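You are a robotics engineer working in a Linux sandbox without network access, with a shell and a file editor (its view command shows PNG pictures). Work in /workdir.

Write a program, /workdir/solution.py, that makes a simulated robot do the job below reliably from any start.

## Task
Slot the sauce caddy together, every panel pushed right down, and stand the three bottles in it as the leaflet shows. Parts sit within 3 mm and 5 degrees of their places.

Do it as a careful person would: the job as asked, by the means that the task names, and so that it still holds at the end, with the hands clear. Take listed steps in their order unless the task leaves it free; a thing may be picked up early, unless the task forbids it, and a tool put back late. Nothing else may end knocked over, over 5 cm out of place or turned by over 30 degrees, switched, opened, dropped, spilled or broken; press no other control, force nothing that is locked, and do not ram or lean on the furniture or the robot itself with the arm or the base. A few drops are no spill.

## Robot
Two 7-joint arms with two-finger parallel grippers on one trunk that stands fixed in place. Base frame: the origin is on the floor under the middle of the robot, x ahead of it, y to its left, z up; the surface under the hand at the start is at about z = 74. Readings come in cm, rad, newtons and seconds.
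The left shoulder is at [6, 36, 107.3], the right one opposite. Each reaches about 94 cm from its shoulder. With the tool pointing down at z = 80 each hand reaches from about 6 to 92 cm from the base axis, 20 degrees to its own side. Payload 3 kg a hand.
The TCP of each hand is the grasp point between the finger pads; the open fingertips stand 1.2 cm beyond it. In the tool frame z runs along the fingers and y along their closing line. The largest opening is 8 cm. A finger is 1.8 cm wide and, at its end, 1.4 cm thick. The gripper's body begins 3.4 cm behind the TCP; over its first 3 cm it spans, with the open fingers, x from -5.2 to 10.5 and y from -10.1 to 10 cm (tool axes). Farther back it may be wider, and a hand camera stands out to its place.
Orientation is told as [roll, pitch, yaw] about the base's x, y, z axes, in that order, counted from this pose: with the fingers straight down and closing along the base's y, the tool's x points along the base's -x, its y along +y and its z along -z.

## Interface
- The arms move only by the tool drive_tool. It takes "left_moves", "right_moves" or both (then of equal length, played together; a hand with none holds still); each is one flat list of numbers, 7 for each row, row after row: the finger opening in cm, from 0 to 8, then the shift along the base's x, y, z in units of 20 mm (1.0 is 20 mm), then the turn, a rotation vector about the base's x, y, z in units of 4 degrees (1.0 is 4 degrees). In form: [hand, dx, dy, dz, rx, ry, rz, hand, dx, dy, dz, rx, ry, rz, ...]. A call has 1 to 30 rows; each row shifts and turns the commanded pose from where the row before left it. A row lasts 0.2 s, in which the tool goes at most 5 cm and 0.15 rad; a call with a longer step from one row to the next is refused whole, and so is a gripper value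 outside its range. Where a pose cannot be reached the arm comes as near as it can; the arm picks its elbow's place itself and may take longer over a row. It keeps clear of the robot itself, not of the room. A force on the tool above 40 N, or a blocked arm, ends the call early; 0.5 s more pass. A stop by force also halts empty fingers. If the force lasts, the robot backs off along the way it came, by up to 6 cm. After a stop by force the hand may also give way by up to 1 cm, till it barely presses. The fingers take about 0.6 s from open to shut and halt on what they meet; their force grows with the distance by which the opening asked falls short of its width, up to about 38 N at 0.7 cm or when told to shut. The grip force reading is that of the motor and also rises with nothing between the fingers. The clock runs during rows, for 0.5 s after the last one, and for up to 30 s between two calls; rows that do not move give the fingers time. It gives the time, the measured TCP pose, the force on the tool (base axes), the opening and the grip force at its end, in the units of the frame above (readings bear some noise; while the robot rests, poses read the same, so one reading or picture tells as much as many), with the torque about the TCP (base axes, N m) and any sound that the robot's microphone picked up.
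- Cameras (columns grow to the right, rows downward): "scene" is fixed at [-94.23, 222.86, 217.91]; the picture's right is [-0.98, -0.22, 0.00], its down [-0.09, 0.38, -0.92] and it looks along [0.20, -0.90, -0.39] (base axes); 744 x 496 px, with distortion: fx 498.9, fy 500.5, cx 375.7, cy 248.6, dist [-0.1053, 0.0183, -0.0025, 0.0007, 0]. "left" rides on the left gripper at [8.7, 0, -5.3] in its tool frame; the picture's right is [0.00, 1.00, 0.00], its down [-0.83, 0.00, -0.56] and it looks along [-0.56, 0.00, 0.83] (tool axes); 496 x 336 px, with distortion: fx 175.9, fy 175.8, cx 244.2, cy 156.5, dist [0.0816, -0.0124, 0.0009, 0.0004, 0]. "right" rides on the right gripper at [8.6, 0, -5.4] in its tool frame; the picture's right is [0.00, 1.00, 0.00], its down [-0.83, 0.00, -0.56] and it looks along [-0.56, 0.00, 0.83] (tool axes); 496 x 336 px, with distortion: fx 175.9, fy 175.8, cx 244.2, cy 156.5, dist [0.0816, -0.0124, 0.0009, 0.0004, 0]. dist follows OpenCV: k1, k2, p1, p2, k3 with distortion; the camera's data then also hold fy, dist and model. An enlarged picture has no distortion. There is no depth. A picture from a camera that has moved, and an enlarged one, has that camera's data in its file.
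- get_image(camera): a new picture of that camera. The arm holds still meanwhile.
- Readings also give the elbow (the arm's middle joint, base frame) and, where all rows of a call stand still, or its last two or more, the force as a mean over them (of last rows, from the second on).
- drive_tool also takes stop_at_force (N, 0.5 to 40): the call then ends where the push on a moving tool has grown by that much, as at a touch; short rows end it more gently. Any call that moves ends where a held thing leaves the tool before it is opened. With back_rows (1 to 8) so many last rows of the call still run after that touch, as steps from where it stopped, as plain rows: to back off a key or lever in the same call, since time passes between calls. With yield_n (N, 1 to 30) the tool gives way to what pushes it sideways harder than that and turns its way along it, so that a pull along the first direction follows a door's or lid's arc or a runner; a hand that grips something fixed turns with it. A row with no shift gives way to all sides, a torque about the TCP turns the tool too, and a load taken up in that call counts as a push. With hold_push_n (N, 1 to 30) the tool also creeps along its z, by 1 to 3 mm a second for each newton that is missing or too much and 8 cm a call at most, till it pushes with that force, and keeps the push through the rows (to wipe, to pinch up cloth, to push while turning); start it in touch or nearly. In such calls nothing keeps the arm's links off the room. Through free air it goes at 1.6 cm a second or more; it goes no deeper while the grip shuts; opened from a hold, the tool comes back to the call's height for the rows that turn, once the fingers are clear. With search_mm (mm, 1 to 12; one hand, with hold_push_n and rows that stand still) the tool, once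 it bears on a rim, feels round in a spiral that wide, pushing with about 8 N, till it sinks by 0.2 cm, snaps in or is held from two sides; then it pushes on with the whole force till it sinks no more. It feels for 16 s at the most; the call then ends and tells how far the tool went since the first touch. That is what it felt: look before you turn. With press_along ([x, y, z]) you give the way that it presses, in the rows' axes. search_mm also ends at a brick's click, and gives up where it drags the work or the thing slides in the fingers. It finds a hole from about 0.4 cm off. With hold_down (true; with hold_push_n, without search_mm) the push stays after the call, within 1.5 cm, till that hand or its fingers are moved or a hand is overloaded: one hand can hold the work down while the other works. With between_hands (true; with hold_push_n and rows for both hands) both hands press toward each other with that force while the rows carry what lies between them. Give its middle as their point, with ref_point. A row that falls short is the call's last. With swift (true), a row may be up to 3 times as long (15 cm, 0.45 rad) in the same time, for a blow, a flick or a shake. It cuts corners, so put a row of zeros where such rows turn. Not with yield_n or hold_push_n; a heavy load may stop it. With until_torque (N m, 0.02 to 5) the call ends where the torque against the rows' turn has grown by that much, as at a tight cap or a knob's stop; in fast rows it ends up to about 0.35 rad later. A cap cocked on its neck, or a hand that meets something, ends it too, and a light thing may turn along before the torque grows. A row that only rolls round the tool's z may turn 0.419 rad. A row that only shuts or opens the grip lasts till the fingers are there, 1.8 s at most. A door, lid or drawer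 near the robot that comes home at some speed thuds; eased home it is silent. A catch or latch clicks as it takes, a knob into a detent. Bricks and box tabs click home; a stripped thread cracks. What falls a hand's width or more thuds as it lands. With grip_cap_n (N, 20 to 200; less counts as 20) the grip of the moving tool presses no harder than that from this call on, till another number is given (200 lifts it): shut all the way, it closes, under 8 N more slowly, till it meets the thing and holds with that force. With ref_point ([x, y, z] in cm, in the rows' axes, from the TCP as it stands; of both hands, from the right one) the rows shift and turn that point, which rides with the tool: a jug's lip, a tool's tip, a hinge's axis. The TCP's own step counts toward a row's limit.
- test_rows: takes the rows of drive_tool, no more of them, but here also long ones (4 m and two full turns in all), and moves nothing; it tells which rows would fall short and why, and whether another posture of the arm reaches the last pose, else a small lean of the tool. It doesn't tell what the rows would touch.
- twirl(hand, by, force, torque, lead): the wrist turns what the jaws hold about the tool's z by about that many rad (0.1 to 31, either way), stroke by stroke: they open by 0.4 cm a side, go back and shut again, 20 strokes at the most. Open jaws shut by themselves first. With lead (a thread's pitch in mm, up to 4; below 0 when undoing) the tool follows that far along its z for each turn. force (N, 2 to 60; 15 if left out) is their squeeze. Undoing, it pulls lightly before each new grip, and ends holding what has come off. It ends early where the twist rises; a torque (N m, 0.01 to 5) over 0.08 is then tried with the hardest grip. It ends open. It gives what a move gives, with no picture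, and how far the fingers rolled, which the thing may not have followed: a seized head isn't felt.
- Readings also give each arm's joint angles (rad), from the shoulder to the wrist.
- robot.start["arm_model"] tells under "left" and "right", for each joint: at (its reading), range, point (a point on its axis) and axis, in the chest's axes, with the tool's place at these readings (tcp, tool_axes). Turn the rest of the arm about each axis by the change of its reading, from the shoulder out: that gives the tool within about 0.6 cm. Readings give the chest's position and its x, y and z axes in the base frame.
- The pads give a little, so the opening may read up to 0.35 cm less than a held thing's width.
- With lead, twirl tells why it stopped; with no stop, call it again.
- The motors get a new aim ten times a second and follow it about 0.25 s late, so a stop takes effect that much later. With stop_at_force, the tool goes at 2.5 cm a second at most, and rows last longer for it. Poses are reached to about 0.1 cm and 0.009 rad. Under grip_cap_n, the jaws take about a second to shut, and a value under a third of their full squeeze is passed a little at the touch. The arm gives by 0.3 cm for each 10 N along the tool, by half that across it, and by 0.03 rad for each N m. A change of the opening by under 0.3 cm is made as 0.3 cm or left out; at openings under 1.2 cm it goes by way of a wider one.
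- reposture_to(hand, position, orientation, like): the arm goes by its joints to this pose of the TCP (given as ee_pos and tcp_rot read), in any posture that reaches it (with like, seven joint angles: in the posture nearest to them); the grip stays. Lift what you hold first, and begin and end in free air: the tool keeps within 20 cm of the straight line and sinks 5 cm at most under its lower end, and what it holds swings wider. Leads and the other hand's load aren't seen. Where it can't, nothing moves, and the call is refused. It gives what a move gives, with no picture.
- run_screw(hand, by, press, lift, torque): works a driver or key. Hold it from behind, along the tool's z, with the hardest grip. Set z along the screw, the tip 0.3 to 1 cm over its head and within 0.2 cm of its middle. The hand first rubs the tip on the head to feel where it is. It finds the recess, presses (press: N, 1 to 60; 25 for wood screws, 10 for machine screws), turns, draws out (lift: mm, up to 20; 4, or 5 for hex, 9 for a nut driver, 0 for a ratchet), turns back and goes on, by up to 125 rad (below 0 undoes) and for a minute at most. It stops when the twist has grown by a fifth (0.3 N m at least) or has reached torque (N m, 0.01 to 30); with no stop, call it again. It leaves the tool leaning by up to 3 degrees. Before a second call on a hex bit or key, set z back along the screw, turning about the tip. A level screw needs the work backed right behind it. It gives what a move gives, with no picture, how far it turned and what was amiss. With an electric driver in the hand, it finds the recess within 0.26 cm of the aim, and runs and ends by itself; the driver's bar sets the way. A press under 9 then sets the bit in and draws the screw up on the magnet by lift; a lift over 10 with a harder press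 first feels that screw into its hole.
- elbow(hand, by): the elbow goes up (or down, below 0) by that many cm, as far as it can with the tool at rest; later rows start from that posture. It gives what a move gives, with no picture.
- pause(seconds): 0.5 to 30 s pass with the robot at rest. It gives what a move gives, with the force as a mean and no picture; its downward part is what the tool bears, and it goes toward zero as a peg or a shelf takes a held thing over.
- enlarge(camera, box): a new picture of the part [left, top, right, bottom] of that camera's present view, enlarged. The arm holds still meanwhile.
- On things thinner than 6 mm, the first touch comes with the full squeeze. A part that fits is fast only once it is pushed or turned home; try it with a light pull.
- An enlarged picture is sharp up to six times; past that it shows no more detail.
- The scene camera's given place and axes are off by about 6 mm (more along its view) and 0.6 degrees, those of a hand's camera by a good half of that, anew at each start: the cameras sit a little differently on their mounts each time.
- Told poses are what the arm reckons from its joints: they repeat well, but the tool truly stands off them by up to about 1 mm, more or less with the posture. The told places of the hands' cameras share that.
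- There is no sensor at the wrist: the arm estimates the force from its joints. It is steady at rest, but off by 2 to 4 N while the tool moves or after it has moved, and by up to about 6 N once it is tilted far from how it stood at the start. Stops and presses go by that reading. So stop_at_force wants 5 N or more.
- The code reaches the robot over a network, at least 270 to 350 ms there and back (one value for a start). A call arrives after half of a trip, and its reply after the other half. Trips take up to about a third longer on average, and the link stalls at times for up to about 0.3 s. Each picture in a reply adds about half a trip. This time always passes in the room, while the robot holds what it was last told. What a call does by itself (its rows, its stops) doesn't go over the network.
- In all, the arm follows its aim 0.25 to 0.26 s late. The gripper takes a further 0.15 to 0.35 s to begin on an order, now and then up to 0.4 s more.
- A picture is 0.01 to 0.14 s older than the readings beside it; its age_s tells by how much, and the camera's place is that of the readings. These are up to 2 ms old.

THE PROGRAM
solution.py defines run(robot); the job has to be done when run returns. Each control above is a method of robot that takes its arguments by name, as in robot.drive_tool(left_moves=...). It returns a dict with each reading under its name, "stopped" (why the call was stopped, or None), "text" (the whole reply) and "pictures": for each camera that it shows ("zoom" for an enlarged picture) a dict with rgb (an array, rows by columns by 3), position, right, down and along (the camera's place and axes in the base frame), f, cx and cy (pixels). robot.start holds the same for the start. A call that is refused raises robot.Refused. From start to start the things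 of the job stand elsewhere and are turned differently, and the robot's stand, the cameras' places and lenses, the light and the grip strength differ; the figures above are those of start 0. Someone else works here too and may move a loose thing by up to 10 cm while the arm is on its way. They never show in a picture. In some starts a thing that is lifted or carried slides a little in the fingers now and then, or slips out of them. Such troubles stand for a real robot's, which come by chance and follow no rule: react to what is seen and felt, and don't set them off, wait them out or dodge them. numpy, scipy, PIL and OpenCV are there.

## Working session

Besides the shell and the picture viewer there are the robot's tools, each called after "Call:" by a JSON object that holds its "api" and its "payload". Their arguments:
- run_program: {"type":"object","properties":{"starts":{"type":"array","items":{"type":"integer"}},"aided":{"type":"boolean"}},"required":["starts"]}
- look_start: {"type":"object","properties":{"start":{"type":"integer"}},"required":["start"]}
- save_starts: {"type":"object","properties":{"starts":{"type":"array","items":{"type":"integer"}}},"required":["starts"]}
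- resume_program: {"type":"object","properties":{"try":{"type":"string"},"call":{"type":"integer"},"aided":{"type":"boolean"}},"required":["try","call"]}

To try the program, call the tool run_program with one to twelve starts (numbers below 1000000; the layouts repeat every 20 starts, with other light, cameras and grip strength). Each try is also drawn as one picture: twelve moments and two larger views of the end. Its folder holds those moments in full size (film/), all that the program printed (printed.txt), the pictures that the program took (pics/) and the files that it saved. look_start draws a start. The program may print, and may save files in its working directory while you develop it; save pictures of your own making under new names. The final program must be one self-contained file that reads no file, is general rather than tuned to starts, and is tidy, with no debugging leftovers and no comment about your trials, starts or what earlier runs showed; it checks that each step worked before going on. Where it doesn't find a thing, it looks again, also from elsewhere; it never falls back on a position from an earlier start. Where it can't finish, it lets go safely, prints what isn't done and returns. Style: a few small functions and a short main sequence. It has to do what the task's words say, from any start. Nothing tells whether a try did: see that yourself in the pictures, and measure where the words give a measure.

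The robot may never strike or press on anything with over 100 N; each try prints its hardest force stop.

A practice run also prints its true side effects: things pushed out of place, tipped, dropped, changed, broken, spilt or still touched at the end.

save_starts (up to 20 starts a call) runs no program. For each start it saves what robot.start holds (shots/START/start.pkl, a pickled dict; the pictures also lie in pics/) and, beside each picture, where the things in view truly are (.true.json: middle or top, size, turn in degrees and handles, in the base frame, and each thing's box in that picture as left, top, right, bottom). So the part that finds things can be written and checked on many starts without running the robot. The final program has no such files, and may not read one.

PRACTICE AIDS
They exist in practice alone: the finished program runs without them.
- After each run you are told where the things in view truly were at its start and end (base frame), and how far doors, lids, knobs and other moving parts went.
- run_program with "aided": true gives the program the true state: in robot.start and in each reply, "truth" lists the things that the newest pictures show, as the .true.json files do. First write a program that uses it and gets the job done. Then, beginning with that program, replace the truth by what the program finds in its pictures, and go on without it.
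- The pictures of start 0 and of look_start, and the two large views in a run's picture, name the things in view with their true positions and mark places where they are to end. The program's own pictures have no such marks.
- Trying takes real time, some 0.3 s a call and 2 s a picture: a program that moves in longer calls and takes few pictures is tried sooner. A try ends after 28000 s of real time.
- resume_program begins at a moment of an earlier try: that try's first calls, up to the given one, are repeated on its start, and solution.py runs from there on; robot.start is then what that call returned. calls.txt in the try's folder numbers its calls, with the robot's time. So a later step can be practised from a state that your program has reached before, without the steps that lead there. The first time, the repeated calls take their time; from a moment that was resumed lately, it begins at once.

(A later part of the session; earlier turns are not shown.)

```bash
cd /workdir; cat src/d_bench.py src/e_plan.py
```

```text
# ---------------------------------------------------------------- what stands where

MATCH, SURE_MATCH = 0.5, 0.62

# How each shape stands: its height over the table, the heights of its telling sections, and the turns to try.
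STANDS = {FLOOR: (0.7, [1.39], range(-90, 90, 3)),
          CROSS: (2.0, [7.2], range(-90, 90, 3)),
          RAIL: (0.9, [6.45], range(0, 180, 2)),
          HANDLE: (0.9, [6.45, 14.05], range(0, 180, 2)),
          BOTTLE: (0.7, [4, 7, 10, 12], [0])}

# Places to look from: ahead of a point, outward of it, height over the table, yaw and pitch.
OVER_MIDDLE = [[(0, 14, 32, 0, 5), (4, 0, 32, 0, 5)], [(-5, -8, 30, 0, 0), (12, 4, 34, 0, 10)]]
OVER_SIDE = [[(-12, 22, 30, 0, 0), (-10, 36, 30, 0, 0), (2, 32, 32, 0, 5)],
             [(6, 45, 32, 0, 10), (6, 18, 32, 0, 10), (-14, 30, 28, 0, 10)]]
ROUND_FLOOR = [(-10, -2, 22, 15, -18), (1, 0, 24, -45, 15), (0, 4, 22, -90, 0), (-4, -8, 22, 0, 0), (-4, 10, 22, 0, 0)]
ROUND_SPOT = [(-10, -12, 22, 15, -10), (-12, 0, 22, 0, -10), (-10, 12, 22, -15, -10),
              (4, 12, 24, -45, 15), (4, 0, 26, 0, 20), (4, -12, 24, 30, 15)]

# Where to look for a lost part, counted from where it was last, and how well it has to match there.
HUNT = [(0, 0, SURE_MATCH), (0, 18, SURE_MATCH), (0, -18, SURE_MATCH), (-14, 0, SURE_MATCH), (14, 0, SURE_MATCH),
        (0, 0, MATCH), (0, 38, MATCH), (0, -38, MATCH)]


class Part:
    """A part of the kit: what it looks like, where it is and where on the floor it belongs."""

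    def __init__(self, name, shape, tint, side, seat):
        self.name, self.shape, self.tint, self.side, self.seat = name, shape, tint, side, seat
        self.points = shape.filling(0.6)
        self.symmetries = [pose(yaw=turn) for turn in range(0, 360, 15 if shape is BOTTLE else 180)]
        self.width = 3.9 if shape is BOTTLE else 0.6
        self.short = 1.2 if shape is RAIL else 0  # the fingers must let go this far above the seat
        self.pose = self.stood = self.lost_at = self.lookout = None
        self.placed = self.done = False
        self.setbacks, self.delays, self.drags = 0, 0, []

    def lose(self, T):
        """Note that the part is no longer at this pose."""
        self.pose, self.placed, self.lost_at = None, False, apply(T, [self.shape.middle])[0, :2]


def kit():
    """The parts in the leaflet's order, with their seats in the floor's frame."""
    z = FLOOR_THICKNESS / 2
    return [*[Part("divider panel", CROSS, (0, 0.02), "left", pose(x, 0, z, 90)) for x in (3.4, -3.4)],
            *[Part("end panel", CROSS, (0.29, 0.04), "left", pose(x, 0, z, 90)) for x in (10.2, -10.2)],
            Part("handle panel", HANDLE, (0, 0.03), "right", pose(0, 0, z)),
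            *[Part("side rail", RAIL, (-0.19, 0.28), "right", pose(0, y, z)) for y in (6.2, -6.2)],
            Part("ketchup bottle", BOTTLE, (0.67, 0.21), "left", pose(-6.8, -3.1, z)),
            Part("mustard bottle", BOTTLE, (0.07, -0.3), "left", pose(0, -3.1, z)),
            Part("mayonnaise bottle", BOTTLE, (-0.09, 0.18), "left", pose(6.8, -3.1, z))]


def upright(T):
    return T[2, 2] > 0.99999


def match(views, part, T, solids):
    """Fit a resting part near T; returns how well edges and tint bear it out, and its pose."""
    middle = apply(T, [part.shape.middle])[0]
    if upright(T):
        spread, frame = (1, 1, 0.6 * (part.shape is BOTTLE), 3, 0, 0), pose(*middle)
    else:
        spread, frame = (0.6, 0.6, 0.8, 4, 4, 8), T @ pose(*part.shape.middle)
    T, share = fit(views, part.shape, T, spread, solids, frame)
    seen = tints(views, part.shape, T, solids)
    return share * min(1, likeness(seen, part.tint).mean() / 0.4) if len(seen) else 0, T


class Bench:
    """All that is known of the table and the things on it."""

    def __init__(self, robot):
        self.arms = {side: Arm(robot, side) for side in ("left", "right")}
        self.parts, self.floor, self.table = kit(), pose(yaw=-90), 74.0
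        self.leaflet, self.racks, self.tried, self.caddy_lost = [], [], [], False

    @property
    def safe(self):
        """The height from which on nothing stands in the way."""
        return self.table + 17.5

    def extent(self):
        """The least and the greatest x and y between which a part is taken to be safe on the table."""
        points = Group(self.racks + [(FLOOR, self.floor)]).filling(5)[:, :2]
        return points.min(0) + (4, -10), points.max(0) + (6, 10)

    def other(self, arm):
        return self.arms["left" if arm.side == "right" else "right"]

    def holder(self, part):
        return next((arm for arm in self.arms.values() if arm.part is part), None)

    def looker(self, point):
        """The arm to look at a point with: the nearer one, unless a held part blocks its view."""
        return min(self.arms.values(), key=lambda arm: (bool(arm.part), norm(point - arm.shoulder[:2])))

    def loose(self):
        return [p for p in self.parts if p.pose is not None and not p.placed]

    def missing(self):
        return [p for p in self.parts if p.pose is None and not p.placed and not self.holder(p)]

    def caddy(self):
        return Group([(FLOOR, np.eye(4))] + [(p.shape, p.seat) for p in self.parts if p.placed])

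    def solids(self, but=None):
        """The caddy and all loose parts but one."""
        return [(self.caddy(), self.floor)] + [(p.shape, p.pose) for p in self.loose() if p is not but]

    def obstacles(self, but=None):
        """Points on all things but one."""
        return Group(self.solids(but) + self.leaflet + self.racks).filling(0.6)

    def park(self, arm):
        """Take an arm to its own side, and unwind it there if need be."""
        parked = pose(44, 50 * arm.outward, self.table + 34)
        if apart(arm.aim, parked)[0] > 1:
            arm.travel(parked, self.safe)
        if arm.wound_up():
            arm.unwind()

    def use(self, arm):
        """Get the other arm out of this one's way, and this one ready to move."""
        self.park(self.other(arm))
        if arm.wound_up() and not arm.part:
            self.park(arm)
        return arm

    def look_from(self, arm, places, around):
        """Pictures from places around a point, each moved in till the arm gets there with room to spare."""
        views = []
        for ahead, outward, height, yaw, pitch in places:
            hand = pose(around[0] + ahead, around[1] + outward * arm.outward, self.table + height, yaw * arm.outward, pitch)
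            hand = arm.above(hand, self.safe)
            for share in np.arange(0, 1, 0.04):
                T = pose(*share * ((48, 20 * arm.outward) - hand[:2, 3])) @ hand
                room = clearance(self.leaflet, apply(T, np.r_[HAND_CORNERS, FINGERTIPS]))
                easy = room > 4 and abs(T[1, 3]) < 52 and arm.FOLDED < arm.stretch(T) < arm.STRETCHED - 4.5
                if easy and self.use(arm).reaches(T):
                    arm.travel(T, self.safe)
                    break
            views.append(arm.look())
        return views

    def find_caddy(self, arm):
        """Search the table for the floor with all that is on it so far."""
        (height, levels, turns), caddy = STANDS[FLOOR], self.caddy()
        levels = np.add(levels + [FLOOR_THICKNESS + PANEL_HEIGHT - 0.4] * (len(caddy.solids) > 1), self.table)
        turns = np.add(turns, six(self.floor)[3])  # it stays the same way round
        for places in OVER_MIDDLE:
            views = self.look_from(arm, places, (47, 0))
            found = candidates(views, caddy, pose(z=self.table + height), levels, (0, 0), turns, (32, -30), (85, 30))
            found.append(self.floor)
            T, share = max((fit(views, caddy, T, (0.8, 0.8, 0.6, 3, 0, 0)) for T in found), key=lambda f: f[1])
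            dbg("find_caddy", T, share)  #dbg
            if share > MATCH:
                self.floor, self.caddy_lost = T, False
                return
        raise Trouble("the caddy's floor is not to be seen")

    def sight_caddy(self, views, solids=()):
        """Measure the caddy near where it stood, and tell whether it is there."""
        T, share = fit(views, self.caddy(), self.floor, (0.8, 0.8, 0.05, 3, 0, 0), [*self.solids()[1:], *solids])
        dbg("  floor", T, share)  #dbg
        if share > MATCH:
            self.floor = T
        return share > MATCH

    def calibrate(self, arm):
        """Look at the floor from all sides to learn how the arm's camera sits and shows colours."""
        for _ in range(3):
            self.find_caddy(arm)
            views = self.look_from(arm, ROUND_FLOOR, self.floor[:2, 3])
            self.floor = calibrate(arm, views, self.floor)
            shares = [fit([view], FLOOR, self.floor, [0.01] * 6)[1] for view in views]
            dbg("calibrated", arm.camera_error, self.floor, np.array(shares))  #dbg
            if min(shares) > MATCH:
                arm.wood = arm.wood + np.median(tints(views, FLOOR, self.floor), axis=0)
                self.table = self.floor[2, 3] - FLOOR_THICKNESS / 2
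                return views
            arm.camera_error = np.eye(4)
        raise Trouble(f"the {arm.side} camera's views of the floor do not agree")

    def find_leaflet(self, views):
        """Note where the leaflet stands behind the floor, for the hands to keep off it."""
        x, y = self.floor[:2, 3]
        found = candidates(views, LEAFLET, pose(z=self.table + 0.2, roll=-29), np.add([0.3, 4, 8], self.table),
                           (-0.13, 0.19), range(-120, -60, 2), (x + 5, y - 25), (x + 40, y + 25))
        T, share = max((fit(views, LEAFLET, T, (1.5, 1, 0.1, 2, 0, 1)) for T in found), key=lambda f: f[1])
        dbg("leaflet", T, share)  #dbg
        if share > MATCH:
            self.leaflet = [(LEAFLET, T)]

    def standing(self, views, part, middle, reach):
        """The likeliest poses of a part that stands upright within reach of the middle."""
        height, levels, turns = STANDS[part.shape]
        return candidates(views, part.shape, pose(z=self.table + height), np.add(levels, self.table), part.tint,
                          turns, np.subtract(middle, reach), np.add(middle, reach))

    def identify(self, views, part, guesses, least):
        """Take the guess that the views bear out best, if it is in a place that no other part takes up."""
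        seat, solids = self.floor @ part.seat, self.solids()
        found = sorted((match(views, part, T, solids) for T in guesses), key=lambda f: -f[0])
        others, core = [(shape, raised(T, -0.7)) for shape, T in solids], 0.7 * part.points + 0.3 * part.shape.middle
        for share, T in found:
            offset = min(np.abs(apply(T @ S, part.points) - apply(seat, part.points)).max() for S in part.symmetries)
            seated = offset < 0.6 + part.short
            if share > least and (seated or np.mean(distance(others, apply(T, core)) < 0.5) < 0.2):
                dbg("search", part.name, T, share, seated, np.array([f[0] for f in found[:5]]), true(part, T))  #dbg
                part.pose, part.placed = T, seated and part.shape is not BOTTLE
                return
        dbg("search", part.name, "NOT FOUND", np.array([f[0] for f in found[:5]]))  #dbg

    def survey(self, arm):
        """Find the parts that stand ready on this arm's side of the floor, and their racks."""
        wanted, (x, y) = [p for p in self.parts if p.side == arm.side], self.floor[:2, 3]
        for part in wanted:
            part.lost_at = np.array([x, y + 28 * arm.outward])
        for places in OVER_SIDE:
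            if any(part.pose is None for part in wanted):
                views = self.look_from(arm, places, (x, y))
                for part in wanted:
                    if part.pose is None:
                        guesses = self.standing(views, part, (x, y + 25 * arm.outward), (30, 40))
                        self.identify(views, part, guesses, MATCH)
        for part in wanted:
            if part.pose is not None and upright(part.pose):
                part.stood = part.pose
                if part.shape in RACKS:  # a board's longer side points away from the robot
                    rack, T = RACKS[part.shape], raised(part.pose, self.table + BOARD_THICKNESS - part.pose[2, 3])
                    self.racks.append((rack, max((T @ S for S in part.symmetries), key=lambda T: apply(T, rack.filling(5))[:, 0].mean())))

    def review(self, views, but=None):
        """Measure anew the loose parts that the views show well, and note those that have gone."""
        for part in self.loose():
            points = apply(part.pose, part.points[::7])
            near = [v for v in views if norm(points - v.camera[:3, 3], axis=1).max() < 42]
            shown = [v for v in near if v.sees(points, self.solids(part)).mean() > 0.5]
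            if shown and part is not but:
                share, T = match(shown, part, part.pose, self.solids(part))
                dbg("  review", part.name, len(shown), share, apart(T, part.pose)[0])  #dbg
                if share < MATCH - 0.15:
                    part.lose(part.pose)
                elif len(shown) > 1:
                    part.pose = T

    def hunt(self, part):
        """Look for a lost part from all sides where it was last, then farther and farther off."""
        for *shift, least in HUNT:
            middle = part.lost_at + shift
            views = self.look_from(self.looker(middle), ROUND_SPOT, middle)
            self.sight_caddy(views)
            self.review(views)
            fallen = toppled if part.shape is BOTTLE else tumbled
            guesses = fallen(views, part, self.solids() + self.leaflet, np.r_[middle, self.table])
            guesses += self.standing(views, part, middle, 22) + [raised(self.floor @ part.seat, by) for by in (0, 1)]
            self.identify(views, part, guesses, least)
            if part.pose is not None:
                return
        raise Trouble(f"the {part.name} is not to be seen")


# ---------------------------------------------------------------- choosing a grip

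Grip = namedtuple("Grip", "pose width dislike")  # pose: that of the hand in the part's frame

# Where a panel that lies on its side can be pinched by two edges: x, z, the turn of the closing
# line from the panel's z, and the width there.
PINCHES = {CROSS: [(0, 2.8, 0, 5.6), (3.1, 2.25, 0, 6.7), (5.5, 2.8, 0, 5.6), (6.8, 2.8, 0, 5.6), (3.1, -1.15, 90, 2.4)],
           RAIL: [(x, 2.8, 0, 5.6) for x in (0, 1.5, 5.5, 8)],
           HANDLE: [(8.9, 2.8, 0, 5.6), (0, 12.25, 0, 1.95), (2, 12.25, 0, 1.95)]}
# How far the fingertips pass the lower of the two edges, and how far the closing line is askew of the panel.
BITES = [(1.1, 0), (0.55, 0), (0.55, -10), (0.55, 10), (0.5, -20), (0.5, 20)]
# Where it can be taken by its faces: x, z and the turn of the hand from straight above the panel.
FACES = {CROSS: [(6.6, 1.4, 90), (5.5, 1.0, 135), (0, 1.0, 130), (6.9, 4.6, 60)],
         RAIL: [(10.9, 4.2, 90), (10.9, 4.2, 45), (6.8, 1.0, 130), (0, 4.6, 0), (5, 4.6, 0), (0, 1.0, 130)],
         HANDLE: [(10.9, 4.2, 90), (6.8, 1.0, 130), (5.2, 9.5, 70), (0, 1.0, 130)]}


def seat_grips(part):
    """The grips with which a part can go to its place."""
    offsets, height, leans = {BOTTLE: ([0], CAP_GRIP, [0, -15, -30]),
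                              CROSS: ([0, -2, 2, -3.1, 3.1, -4.4, 4.4], 4.3, [0, -12, 12, -30, 30]),
                              HANDLE: ([-2.6], 12.2, [0, -15, -30]),
                              RAIL: ([-8.3], 4.7, [-15, -30])}[part.shape]
    return [Grip(pose(x, 0, height, pitch=lean), part.width, abs(x) / 6) for x in offsets for lean in leans]


def fallen_grips(part):
    """The grips by which a part that lies or leans can be taken up."""
    if part.shape is BOTTLE:
        return ([Grip(pose(z=CAP_GRIP - 0.15, pitch=lean), part.width, 0) for lean in (-45, -55, -35, 60)]
                + [Grip(pose(z=11.3, pitch=lean) @ pose(z=0.5), part.width, 3) for lean in (-75, -90, -110, 90)]
                + [Grip(pose(z=z, pitch=lean) @ pose(z=0.5), 4.8, 2) for z in (2, 5) for lean in (-90, 90)])
    grips = [Grip(pose(x, 0, z, 0, turn) @ pose(yaw=flip), part.width, x / 4)
             for x, z, turn in FACES[part.shape] for flip in (0, 180)]
    for (x, z, turn, width), side, flip, lean, (bite, skew) in itertools.product(
            PINCHES[part.shape], (1, -1), (0, 180), (0, -20, 20, -40, 40), BITES):
        (cos_lean, cos_skew), (sin_lean, sin_skew) = (np.abs(f(np.radians([lean, skew]))) for f in (np.cos, np.sin))
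        height = 1.2 * cos_lean + sin_lean - bite - width / 2 * sin_skew
        hand = pose(side * x, 0, z, 0, turn, 90 + skew) @ pose(0, 0, height, flip, lean)
        grips.append(Grip(hand, width * cos_skew + part.width * sin_skew, x / 3 + 1.1 - bite + abs(skew) / 10))
    return grips


def opening(grip):
    return min(8, grip.width + (2 if grip.width < 1 else 1.3))


def crowding(bench, hand, opened, points):
    """How close the hand comes to the points and the table on its way in, as a cost."""
    lowest = apply(hand, HAND_CORNERS)[:, 2].min()
    tips = apply(backed(hand, 0.45), FINGERTIPS * (1, opened / 10 + 0.1, 1))
    if lowest < bench.table + 0.4 or tips[:, 2].min() < bench.table:
        return np.inf
    offsets = np.abs(points[:, :2] - hand[:2, 3]).max(1)
    by_fingers = points[(offsets < opened / 2 + 6) & (points[:, 2] > tips[:, 2].min() - 1.5)]
    slack = clearance([solid for by in (0.45, 2, 4) for solid in fingers(backed(hand, by), opened)], by_fingers)
    if slack < 0.02:
        return np.inf
    by_body = points[(offsets < 24) & (points[:, 2] > lowest - 2)]
    room = min(clearance([solid for by in (0, 3, 6) for solid in body(backed(hand, by))], by_body), lowest - bench.table)
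    return np.inf if room < 0.4 else 4 * max(0, 2 - room) ** 2 + 8 * max(0, 0.5 - slack) ** 2


def strain(bench, arm, hand, opened, points):
    """How awkward a pose of the hand is: twisted, stretched, leaning or close to things."""
    x, y, _, yaw, pitch, roll = arm.values(hand)
    twist = yaw - np.degrees(np.arctan2(y - arm.shoulder[1], x - arm.shoulder[0])) + 25 * arm.outward
    stretch = max(arm.stretch(hand), arm.stretch(arm.above(hand, bench.safe + 1)))
    if hand[2, 2] < 0.42 or abs(twist) > 160 or not arm.FOLDED < stretch < arm.STRETCHED or arm.bend(hand) < -12:
        return np.inf
    awkward = (twist / 100) ** 2 + (pitch / 25) ** 2 + (roll / 20) ** 2 + (max(0, stretch - 60) / 8) ** 2
    near_limits = max(0, stretch - 68.5) ** 2 + (max(0, 10 - arm.bend(hand)) / 8) ** 2
    return awkward + near_limits + crowding(bench, hand, opened, points)


def ways_round(part):
    return [pose(yaw=turn) for turn in range(0, 360, 90 if part.shape is BOTTLE else 180)]


def seats(bench, part):
    """The poses, one for each way round, in which a part may sit in its place."""
    return [bench.floor @ part.seat @ S for S in ways_round(part)]


def best_target(bench, arm, part, hold, targets, points):
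    """The target that suits an arm best which holds the part at the pose hold, and its cost."""
    return cheapest((strain(bench, arm, raised(T @ hold, part.short), part.width + 1.2, points), T) for T in targets)


def takes(bench, arm, part):
    """The grips that an arm may take a part over with, disliked by how they suit its seat."""
    points, grips = bench.obstacles(part), []
    for grip in seat_grips(part):
        cost = min(30, best_target(bench, arm, part, grip.pose, seats(bench, part), points)[0])
        grips += [Grip(S @ grip.pose, grip.width, grip.dislike + cost) for S in ways_round(part)]
    return grips


def meetings(bench, giver, hold, grips):
    """For each grip of the other hand, the cost of a hand-over and the part's pose for it.

    The two hands meet over the table's middle, each leaning to its own side by the same angle.
    """
    hand = Group(body(hold) + fingers(hold, 5.6)).filling(1.0)
    for grip in grips:
        a, b = hold[:3, 2], grip.pose[:3, 2]
        if norm(a - b) > 0.95:
            up, side = unit(a + b), unit(a - b) * giver.outward
            T = pose(48, 0, bench.safe + 10)
            T[:3, :3] = np.cross(side, up), side, up
            T = T @ pose(*-(hold[:3, 3] + grip.pose[:3, 3]) / 2)
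            cost = grip.dislike + strain(bench, giver, T @ hold, 0, hand[:0])
            if cost < np.inf:
                yield cost + strain(bench, bench.other(giver), T @ grip.pose, opening(grip), apply(T, hand)), T, grip


def plan(bench, part, grips, onward, points):
    """Choose an arm and one of the grips; onward tells the cost and the part's pose of what follows."""
    picks, options = [], []
    for arm, grip in itertools.product(bench.arms.values(), grips):
        for S in part.symmetries:
            hand = part.pose @ S @ grip.pose
            tried = sum(norm((hand - T)[:3, 3]) < 1.2 and apart(hand, T)[1] < 10 for T in bench.tried)
            dislike = grip.dislike + (arm.side != part.side) + 6 * max(0, tried - upright(part.pose))
            cost = dislike + strain(bench, arm, hand, opening(grip), points)
            if cost < np.inf:
                picks.append((cost, arm, grip, S))
    sequels = {}
    for cost, arm, grip, S in sorted(picks, key=lambda pick: pick[0]):
        if (arm, id(grip)) not in sequels and sum(sequel[0] < np.inf for sequel in sequels.values()) < 60:
            sequels[arm, id(grip)] = onward(arm, grip.pose)
        more, target = sequels.get((arm, id(grip)), (np.inf, None))[:2]
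        if more < np.inf:
            options.append((cost + more, arm, grip, part.pose @ S, target))
    for cost, arm, grip, source, target in sorted(options, key=lambda option: option[0])[:15]:
        if bench.use(arm).reaches(*[T for end in (source, target) for T in (arm.above(end @ grip.pose, bench.safe), end @ grip.pose)]):
            part.pose = source
            dbg("plan", part.name, arm.side, cost, "grip", grip.pose, "pick", source @ grip.pose, "place", target @ grip.pose, len(picks), len(options))  #dbg
            return arm, grip, target
    return None


def plan_move(bench, part, grips, targets):
    """A way for one hand to take the part to one of the targets, or None."""
    points = bench.obstacles(part)
    return plan(bench, part, grips, lambda arm, hold: best_target(bench, arm, part, hold, targets, points), points)


def plan_hand_over(bench, part):
    """A way for one hand to take a part up and pass it to the other, or None."""
    grips = {arm: takes(bench, bench.other(arm), part) for arm in bench.arms.values()}

    def onward(arm, hold):
        return cheapest(meetings(bench, arm, hold, grips[arm]))

    return (plan(bench, part, seat_grips(part), onward, bench.obstacles(part))
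            or plan(bench, part, fallen_grips(part), onward, bench.obstacles()))


def slope(part):
    """The level vector along which a fallen panel rises, as long as its rise for each cm."""
    normal = part.pose[:3, 1] * np.sign(part.pose[2, 1])
    return -normal * (1, 1, 0) / max(normal[2], 0.3) * (part.shape is not BOTTLE)


def free_run(bench, part, way):
    """How many cm, up to 16, a fallen part can slide that way without jamming or going astray."""
    fixed, own, extent = bench.solids(part) + bench.racks, apply(part.pose, part.points), bench.extent()
    climb = max(0.15, way @ slope(part))

    def margins(by):
        points = own + by * way
        middle = points[:, :2].mean(0)
        return np.array([clearance(fixed, points + (0, 0, min(3, by * climb))), clearance(bench.leaflet, points),
                         -norm(middle - np.clip(middle, *extent))])

    least = np.clip(margins(0) - 0.05, (-0.5, 0.3, -np.inf), (-0.2, 2, 0))
    return next((by for by in range(16) if np.any(margins(by + 1) < least)), 16)


def drag_shifts(bench, part):
    """The shifts that are open to a fallen part, each with a cost for how it can be gripped after."""
    points, flat = bench.obstacles(part), part.pose
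    tall = cKDTree(points[points[:, 2] > bench.table + 2])
    if norm(slope(part)) > 0.3:
        flat = pose(*part.pose[:2, 3], bench.table + 1, six(flat)[3], 0, 90 * np.sign(flat[2, 1]))
    hands = [(flat @ S @ grip.pose, opening(grip)) for grip in fallen_grips(part) for S in ways_round(part)]
    hands = [(T, opened) for T, opened in hands if T[2, 2] > 0.8 and abs(T[2, 1]) < 0.15][::4]
    for turn in six(flat)[3] + np.arange(0, 360, 22.5):
        way = pose(yaw=turn)[:3, 0]
        free, repeats = free_run(bench, part, way), sum(abs(way @ earlier) > 0.9 for earlier in part.drags)
        for length in (length for length in (3, 6, 10, 16) if length <= free):
            shift = pose(*length * way)
            ease = min([30] + [strain(bench, arm, shift @ T, opened, points)
                               for T, opened in hands for arm in bench.arms.values()])
            room = np.minimum(tall.query(apply(shift @ flat, part.points))[0], 8)
            yield ease + length / 4 + 8 * repeats - 2 * room.mean() + 15 * (room.min() < 0.5), length * way


def drag_spots(part, shift):
    """Where a fingertip may take hold of a fallen part to shift it so, each with a cost."""
    if part.shape is BOTTLE:  # behind its crest, as it rolls
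        across = unit(np.cross(part.pose[:3, 2], (0, 0, 1)))
        spots = apply(part.pose, [(0, 0, z) for z in (2.5, 5.5, 8.5)]) + (0, 0, 2.4) - across * (across @ unit(shift))
        return zip((3, 0, 3), spots)
    spots = apply(part.pose, list(itertools.product((-5, -1.6, 1.6, 5), [0], (0.7, 2.8, 4.9)))) + (0, 0, 0.3)
    offsets = spots - spots.mean(0)
    return zip(norm(np.cross(offsets, unit(shift)), axis=1) - offsets @ (0.1 * unit(shift) + 3 * slope(part)), spots)


def plan_drag(bench, part):
    """An arm, where to put its shut fingers on a fallen part, and how to shift that; or None."""
    points, with_part, options = bench.obstacles(part), bench.obstacles(), []
    for cost, shift in sorted(drag_shifts(bench, part), key=lambda option: option[0])[:8]:
        dbg("    shift", cost, shift)  #dbg
        for (dislike, spot), arm, turn in itertools.product(drag_spots(part, shift), bench.arms.values(), range(0, 360, 30)):
            hand = pose(*spot, turn) @ pose(z=1.2)
            more = strain(bench, arm, raised(hand, 1.5), 0, with_part)
            if more < np.inf:
                move = shift - (0, 0, (spot[2] - bench.table - 1.3) * (norm(slope(part)) > 0.3))
                more += max(strain(bench, arm, pose(*share * move) @ raised(hand, 0.7), 0, points) for share in (0.5, 1))
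                options.append((cost + dislike + more / 2, (arm, hand, move)))
    return cheapest(option for option in options if option[0] < np.inf)[1]
```

```bash
cd /workdir; cat src/f_work.py
```

```text
# ---------------------------------------------------------------- the steps

def take(bench, arm, part, grip, solids):
    """Check from above that the part is still there, go in and grip it."""
    arm.opening, views = opening(grip), []
    arm.travel(arm.above(backed(part.pose @ grip.pose, 10), bench.safe), bench.safe)
    for height in (4.2, 0):
        views.append(arm.look())
        share, T = match(views, part, part.pose, solids)
        dbg("  pick view", T, share, "true", true(part, T))  #dbg
        if share < MATCH:
            part.lose(part.pose)
            raise Trouble(f"the {part.name} is no longer where it was")
        part.pose = T
        if height:
            look_about(bench, views, part)
            arm.go(backed(T @ grip.pose, 8), backed(T @ grip.pose, height))
    hand = part.pose @ grip.pose
    if arm.drive(backed(hand, 3), backed(hand, 1), step=1, stop_at_force=8):
        arm.feel(hand, 6, 0.2)
    arm.grip(0)
    bench.tried.append(hand)
    if abs(arm.width - grip.width) > 0.35:
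        arm.release()
        part.lose(part.pose)
        raise Trouble(f"the fingers did not close on the {part.name}")
    held = inv(arm.measured) @ part.pose
    arm.part, arm.held, arm.span, part.pose = part, pose(y=-(held @ grip.pose)[1, 3]) @ held, grip.width, None


def look_about(bench, views, part):
    """Make sure that the things around a part stand where they stood."""
    known = len(bench.loose())
    bench.review(views, but=part)
    if len(bench.loose()) < known:
        raise Trouble(f"something near the {part.name} has been moved")


def pick(bench, arm, part, grip):
    """Grip a resting part, lift it a little and see that it comes along."""
    take(bench, arm, part, grip, bench.solids(part))
    gripped = arm.aim @ arm.held
    arm.go(raised(arm.aim, 3), step=1.5)
    measure_hold(arm, arm.look())
    if gripped[2, 2] > 0.999 and (arm.aim @ arm.held - gripped)[2, 3] < 1.7:
        arm.lower(arm.aim[2, 3] - 3, 6)
        part.lose(gripped)
        arm.release()
        raise Trouble(f"the {part.name} slid down in the fingers")


def measure_hold(arm, view):
    """Find how the held part lies in the fingers: as it was gripped, or else slid down or swung."""
    part, frame = arm.part, righted(view.hand)
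    if not arm.holds():
        raise Trouble(f"the {part.name} slipped out of the fingers")

    def attempt(slide, swing, play, doubt):
        T = frame @ pose(z=-slide, pitch=swing) @ inv(frame) @ view.hand @ arm.held
        T, share = fit([view], part.shape, T, (play, 0.1, 0.8, 0.5, 10 * play, 0.05), frame=frame, edge_on=True)
        return share - doubt, T

    steady = part.shape is BOTTLE and (arm.span > part.width or (view.hand @ arm.held)[2, 2] > 0.999)
    doubt = 0.01 if part.shape is CROSS else 0.18 if steady else 0.07
    found = [attempt(0, 0, 0, 0), attempt(0, 0, 0.8, doubt)]
    found += [attempt(slide, 0, 0.3, doubt + 0.04) for slide in (1.2, 2.2)]
    found += [attempt(slide, swing, 0.8, doubt + 0.05) for slide in (0, 1.2) for swing in (-12, 12, -26, 26, -45, 45)]
    share, T = max(found, key=lambda f: f[0])
    arm.held = inv(view.hand) @ T
    dbg("  held", arm.held, share, "true", true(part, T), [f[0] for f in found].index(share))  #dbg


def hand_over(bench, giver):
    """Pass the held part to the other hand, which takes it by its top; tell whether there was a way."""
    part, taker = giver.part, bench.other(giver)
    bench.use(giver).go(giver.above(giver.aim, bench.safe))
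    measure_hold(giver, giver.look())
    hold = inv(giver.held)
    options = sorted(meetings(bench, giver, hold, takes(bench, taker, part)), key=lambda option: option[0])
    for cost, T, grip in options[:12]:
        if cost < np.inf and giver.reaches(T @ hold):
            giver.travel(T @ hold, bench.safe)
            if taker.reaches(backed(T @ grip.pose, 10), T @ grip.pose):
                dbg("meeting", cost, T @ hold, T @ grip.pose, grip.pose)  #dbg
                measure_hold(giver, giver.look())
                part.pose = giver.measured @ giver.held
                take(bench, taker, part, grip, body(giver.measured) + fingers(giver.measured, giver.width))
                giver.release()
                giver.go(giver.aim @ pose(z=6))
                measure_hold(taker, taker.look())
                return True
    return False


def carry(bench, arm, goal):
    """Take the held part to the goal, only as high over the things on the way as it has to go."""
    points, way = bench.obstacles(), []
    for T in arm.way((arm.aim, goal), 1.6, 4):
        near, low = points[norm(points[:, :2] - T[:2, 3], axis=1) < 25], arm.above(T, bench.table + 3.4)
        T = arm.above(T, bench.safe)
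        while T[2, 3] - 1 > low[2, 3] and clearance(
                body(raised(T, -1)) + [(arm.part.shape, raised(T, -1) @ arm.held)], near) > 1.5:
            T = raised(T, -1)
        way.append(T)
    heights = np.array([T[2, 3] for T in way] + [goal[2, 3]])
    way = [raised(T, heights[max(0, i - 2):i + 3].max() - T[2, 3]) for i, T in enumerate(way)]
    dbg("  carry", np.array([T[2, 3] for T in way[::3]]).round())  #dbg
    arm.go(*way[:-1:2], way[-1])


def inspect(bench, arm):
    """Measure, in one picture, how the part lies in the fingers and where the caddy stands."""
    view = arm.look()
    measure_hold(arm, view)
    measure_caddy(bench, view, arm.part.shape, view.hand @ arm.held)


def measure_caddy(bench, view, shape, T):
    """Measure the caddy in a view that also shows a shape at a pose."""
    bench.caddy_lost = not bench.sight_caddy([view], [(shape, T)])
    if bench.caddy_lost:
        raise Trouble("the caddy is no longer where it was")


def sweep(arm, reach):
    """Press the part on lightly and move it from side to side, for it to drop into its slots."""
    pressed = raised(arm.aim, -0.3)
    arm.drive(*[pressed @ pose(y=side * reach) for side in (0, 1, -1, 0)], step=0.07)


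def insert(bench, arm, seat):
    """Carry the held part to its seat (in the floor's frame) and push it in."""
    part = arm.part
    entry = TAB if part.shape is CROSS else PANEL_HEIGHT
    carry(bench, arm, raised(bench.floor @ seat @ inv(arm.held), entry + 3))
    inspect(bench, arm)
    for _ in range(5):
        arm.go(raised(bench.floor @ seat @ inv(arm.held), entry + 1.5))
        inspect(bench, arm)
        hand = bench.floor @ seat @ inv(arm.held)
        arm.go(raised(hand, entry + 0.5))
        dbg("  aim", hand, "off", inv(bench.floor @ seat) @ arm.measured @ arm.held)  #dbg
        height = hand[2, 3] + (part.short or -0.5)
        left = arm.lower(height, 7)
        for reach in (0.2, 0.4):
            if left > 0.9 and arm.holds():
                sweep(arm, reach)
                left = arm.lower(height, 9)
        dbg("  left", left)  #dbg
        if not arm.holds():
            raise Trouble(f"the {part.name} slipped out of the fingers")
        if left < 0.9:
            return
    raise Trouble(f"the {part.name} does not go in")


def make_room(bench, arm):
    """Draw the caddy nearer, by the panel just set in it, if a seat is out of reach or close to the leaflet."""
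    points = Group(bench.leaflet).filling(0.6) if bench.leaflet else np.zeros((0, 3))

    def cost(pull):
        return pull / 2 + max(min(best_target(bench, bench.arms[part.side], part, grip.pose,
                                              [pose(-pull) @ T for T in seats(bench, part)], points)[0]
                                  for grip in seat_grips(part)) for part in bench.parts if not part.placed)

    if cost(0) > 5:
        drawn = pose(-min((0, 1.5, 3, 4.5), key=cost))
        dbg("  make room", drawn)  #dbg
        arm.go(drawn @ raised(arm.aim, 0.1), step=0.4)
        bench.floor = drawn @ bench.floor


def press(bench, part):
    """Push a seated panel right down with shut fingers, and feel that it stands no higher than it should."""
    xs, top = {CROSS: ([3.1, -3.1], PANEL_HEIGHT), HANDLE: ([0], 13.2), RAIL: ([10.2, -10.2], PANEL_HEIGHT)}[part.shape]
    points, proud = bench.obstacles(), []
    for x in xs:
        hands = [bench.floor @ part.seat @ pose(x, 0, top + 1.2, yaw) for yaw in (0, 90, 180, 270)]
        cost, arm, hand = cheapest((strain(bench, arm, raised(T, 0.3), 0, points) + apart(T, arm.aim)[1] / 60
                                    + 10 * (arm.side != part.side), arm, T)
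                                   for T in hands for arm in bench.arms.values())
        if cost < np.inf:
            if bench.use(arm).opening:
                arm.grip(0)
            near = part.shape is CROSS and apart(hand, arm.aim)[0] < 9 and apart(hand, arm.aim)[1] < 15
            arm.travel(raised(hand, 0.8 + part.short), hand[2, 3] if near else bench.safe)
            for force in (14, 28):
                height = arm.lower(hand[2, 3] - 1.0, force) - 1.0
                if height < 0.25:
                    break
            proud.append(height)
            arm.go(raised(hand, 2))
    dbg("  proud", np.array(proud))  #dbg
    if not proud or np.abs(proud).max() > 0.4:
        part.lose(bench.floor @ part.seat)
        bench.caddy_lost = True
        raise Trouble(f"the {part.name} is not felt to be right down")


def check_bottle(bench, part):
    """Look whether the bottle stands in the middle of its compartment; if not, it counts as loose again."""
    arm = bench.use(bench.arms[part.side])
    arm.travel(arm.above(bench.floor @ part.lookout, bench.safe), bench.safe)
    part.lose(bench.floor @ part.seat)
    view = arm.look()
    measure_caddy(bench, view, BOTTLE, bench.floor @ part.seat)
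    T, share = fit([view], BOTTLE, bench.floor @ part.seat, (0.8, 0.8, 0.05, 0, 0, 0), bench.solids())
    off = norm((T - bench.floor @ part.seat)[:2, 3])
    dbg("  bottle", inv(bench.floor) @ T, share, off, true(part, T))  #dbg
    if share < MATCH:
        raise Trouble(f"the {part.name} is not seen to stand in its place")
    part.pose, part.placed = T, off < 0.2
    if not part.placed:
        raise Trouble(f"the {part.name} stands {off * 10:.0f} mm off its place")


def set_down(bench, arm, target):
    """Put the held part down at a pose outside the caddy."""
    part = arm.part
    bench.use(arm).travel(arm.above(target @ inv(arm.held), bench.safe), bench.safe)
    measure_hold(arm, arm.look())
    arm.go(raised(target @ inv(arm.held), 3))
    arm.lower(arm.aim[2, 3] - 4, 6)
    part.pose = target
    arm.release()


def stand_up(bench, part):
    """Stand a lying bottle up where it stood before, or else where it lies, if a hand can."""
    x, y, z = apply(part.pose, [(0, 0, 6)])[0]
    spot = pose(x, y, z - 2.4) if part.stood is None else part.stood
    way = plan_move(bench, part, fallen_grips(part), [spot @ S for S in part.symmetries])
    if way:
        pick(bench, way[0], part, way[1])
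        set_down(bench, way[0], way[2])


def put_aside(bench, arm):
    """Lay the held part down on the clearest spot of the table that the hand gets to."""
    part, things, hand = arm.part, cKDTree(bench.obstacles()[:, :2]), arm.aim.copy()
    axis = (hand @ arm.held)[:3, 2]
    if axis[2] > 0.8:  # what is held nearly upright is to stand, not to topple
        hand[:3, :3] = Rotation.from_rotvec(np.cross(axis, (0, 0, 1))).as_matrix() @ hand[:3, :3]
    own = apply(hand @ arm.held, part.points)[:, :2]
    spots = [spot for spot in itertools.product(*map(np.arange, *bench.extent(), (2, 2))) if spot[1] * arm.outward > -10]
    for shift in sorted((spot - own.mean(0) for spot in spots), key=lambda by: -things.query(own + by)[0].min())[:40]:
        down = arm.above(pose(*shift, -50) @ hand, bench.table)
        if bench.use(arm).reaches(arm.above(down, bench.safe), down):
            dbg("put aside", down)  #dbg
            arm.travel(raised(down, 4), bench.safe)
            break
    arm.lower(arm.above(raised(arm.aim, -50), bench.table - 0.5)[2, 3], 6)
    part.lose(arm.measured @ arm.held)
    arm.release()


def drag(bench, part):
    """Put shut fingers on a fallen part and draw it to where there is more room for a grip."""
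    way = plan_drag(bench, part)
    if not way:
        raise Trouble(f"no grip on the {part.name} leaves the hand room")
    arm, hand, move = way
    dbg("drag", arm.side, hand, move)  #dbg
    shift, count = move * (1, 1, 0), round(norm(move[:2]) / 1.5)
    part.drags.append(unit(shift))
    arm.opening = 0
    bench.use(arm).travel(raised(hand, 3), bench.safe)
    arm.lower(hand[2, 3] - 1, 6)
    for _ in range(count):
        on_top = arm.measured[2, 3] > hand[2, 3] + move[2] - 0.9
        push = dict(hold_push_n=8, press_along=[0, 0, -1]) if on_top else dict(stop_at_force=15)
        if not arm.drive(pose(*shift / count) @ arm.aim, step=0.4, **push):
            break
        arm.aim = raised(arm.aim, arm.measured[2, 3] - arm.aim[2, 3])
    arm.go(raised(arm.aim, 3), step=1)
    part.lose(pose(*shift) @ part.pose)
    bench.hunt(part)


def fetch(bench, part):
    """Take a part up, if possible so that the same hand can set it in its place."""
    for _ in range(4):
        way = plan_move(bench, part, seat_grips(part), seats(bench, part))
        if not way and part.shape is BOTTLE and not upright(part.pose):
            stand_up(bench, part)
            way = plan_move(bench, part, seat_grips(part), seats(bench, part))
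        way = way or plan_hand_over(bench, part)
        if way:
            return pick(bench, way[0], part, way[1])
        part.delays += 1
        if upright(part.pose) or next_part(bench) is not part:
            break
        drag(bench, part)
    raise Trouble(f"no grip on the {part.name} leaves the hand room")


def ready(bench, part):
    """Get the part into a hand that can set it in its place; returns the arm and the seat."""
    if not bench.holder(part):
        fetch(bench, part)
    for _ in range(5):
        arm = bench.use(bench.holder(part))
        hold = inv(arm.held)
        cost, target = best_target(bench, arm, part, hold, seats(bench, part), bench.obstacles())
        dbg("  seat", cost)  #dbg
        suits = cost < np.inf and arm.span == part.width
        if suits and arm.reaches(arm.above(target @ hold, bench.safe), target @ hold):
            return arm, inv(bench.floor) @ target
        if suits and arm.wound_up():
            bench.park(arm)
        elif not hand_over(bench, arm):
            break
    put_aside(bench, bench.holder(part))
    raise Trouble(f"neither hand gets the {part.name} to its place as it is held")


def place(bench, part):
    """Put a part in its place and check that it sits there."""
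    if not part.placed:
        arm, seat = ready(bench, part)
        for other in bench.parts:  # bottles stand loose, so each is checked anew once another has come near
            other.done &= other.shape is not BOTTLE
        insert(bench, arm, seat)
        part.placed, part.side = True, arm.side
        if part.shape is CROSS:
            make_room(bench, arm)
        part.lookout = inv(bench.floor) @ arm.aim @ pose(z=4)
        arm.release()
    if part.shape is BOTTLE:
        check_bottle(bench, part)
    else:
        press(bench, part)
    part.done = True


def recover(bench):
    """After a setback, find out what the hands still hold, and lift them clear."""
    for arm in bench.arms.values():
        if arm.part:
            arm.grip(0)
            arm.part.pose = None
            if not arm.holds():
                arm.part.lose(arm.measured @ arm.held)
                arm.release()
        if not arm.part:
            arm.go(arm.above(arm.aim, bench.safe), step=1.5)


def take_stock(bench):
    """Find again what has gone from its place."""
    if bench.caddy_lost:
        bench.find_caddy(bench.looker(bench.floor[:2, 3]))
    if not any(arm.part for arm in bench.arms.values()):
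        for part in bench.missing():
            bench.hunt(part)


def next_part(bench):
    """The part whose turn it is; a bottle that is hard to get at waits for the others."""
    left = [p for p in bench.parts if not p.done]
    return min([p for p in left if p is left[0] or p.shape is left[0].shape is BOTTLE],
               key=lambda p: (not bench.holder(p), p.placed, p.delays), default=None)


def assemble(bench):
    """Place all parts in turn, and make up for setbacks."""
    troubled = False
    while part := next_part(bench):
        dbg("=====", part.name)  #dbg
        try:
            if troubled:
                recover(bench)
            take_stock(bench)
            place(bench, part)
            troubled = False
        except Trouble as trouble:
            print(f"Setback: {trouble}.")
            dbg("TROUBLE", trouble)  #dbg
            troubled, part.setbacks = True, part.setbacks + 1
            if part.setbacks > 7:
                raise Trouble(f"eight tries at the {part.name} failed") from trouble


def clear_hands(bench):
    """Put down what the hands still hold, and move both away from the work."""
    recover(bench)
    for arm in bench.arms.values():
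        if arm.part:
            put_aside(bench, arm)
    for arm in bench.arms.values():
        bench.park(arm)


def run(robot):
    bench = Bench(robot)
    try:
        for side in ("right", "left"):
            views = bench.calibrate(bench.arms[side])
            if not bench.leaflet:
                bench.find_leaflet(views)
            bench.survey(bench.arms[side])
        assemble(bench)
    except (Trouble, robot.Refused) as trouble:
        print(f"Stopped: {trouble}. Not done:", ", ".join(p.name for p in bench.parts if not p.done))
    try:
        clear_hands(bench)
    except (Trouble, robot.Refused) as trouble:
        print(f"The hands are not parked: {trouble}.")
```

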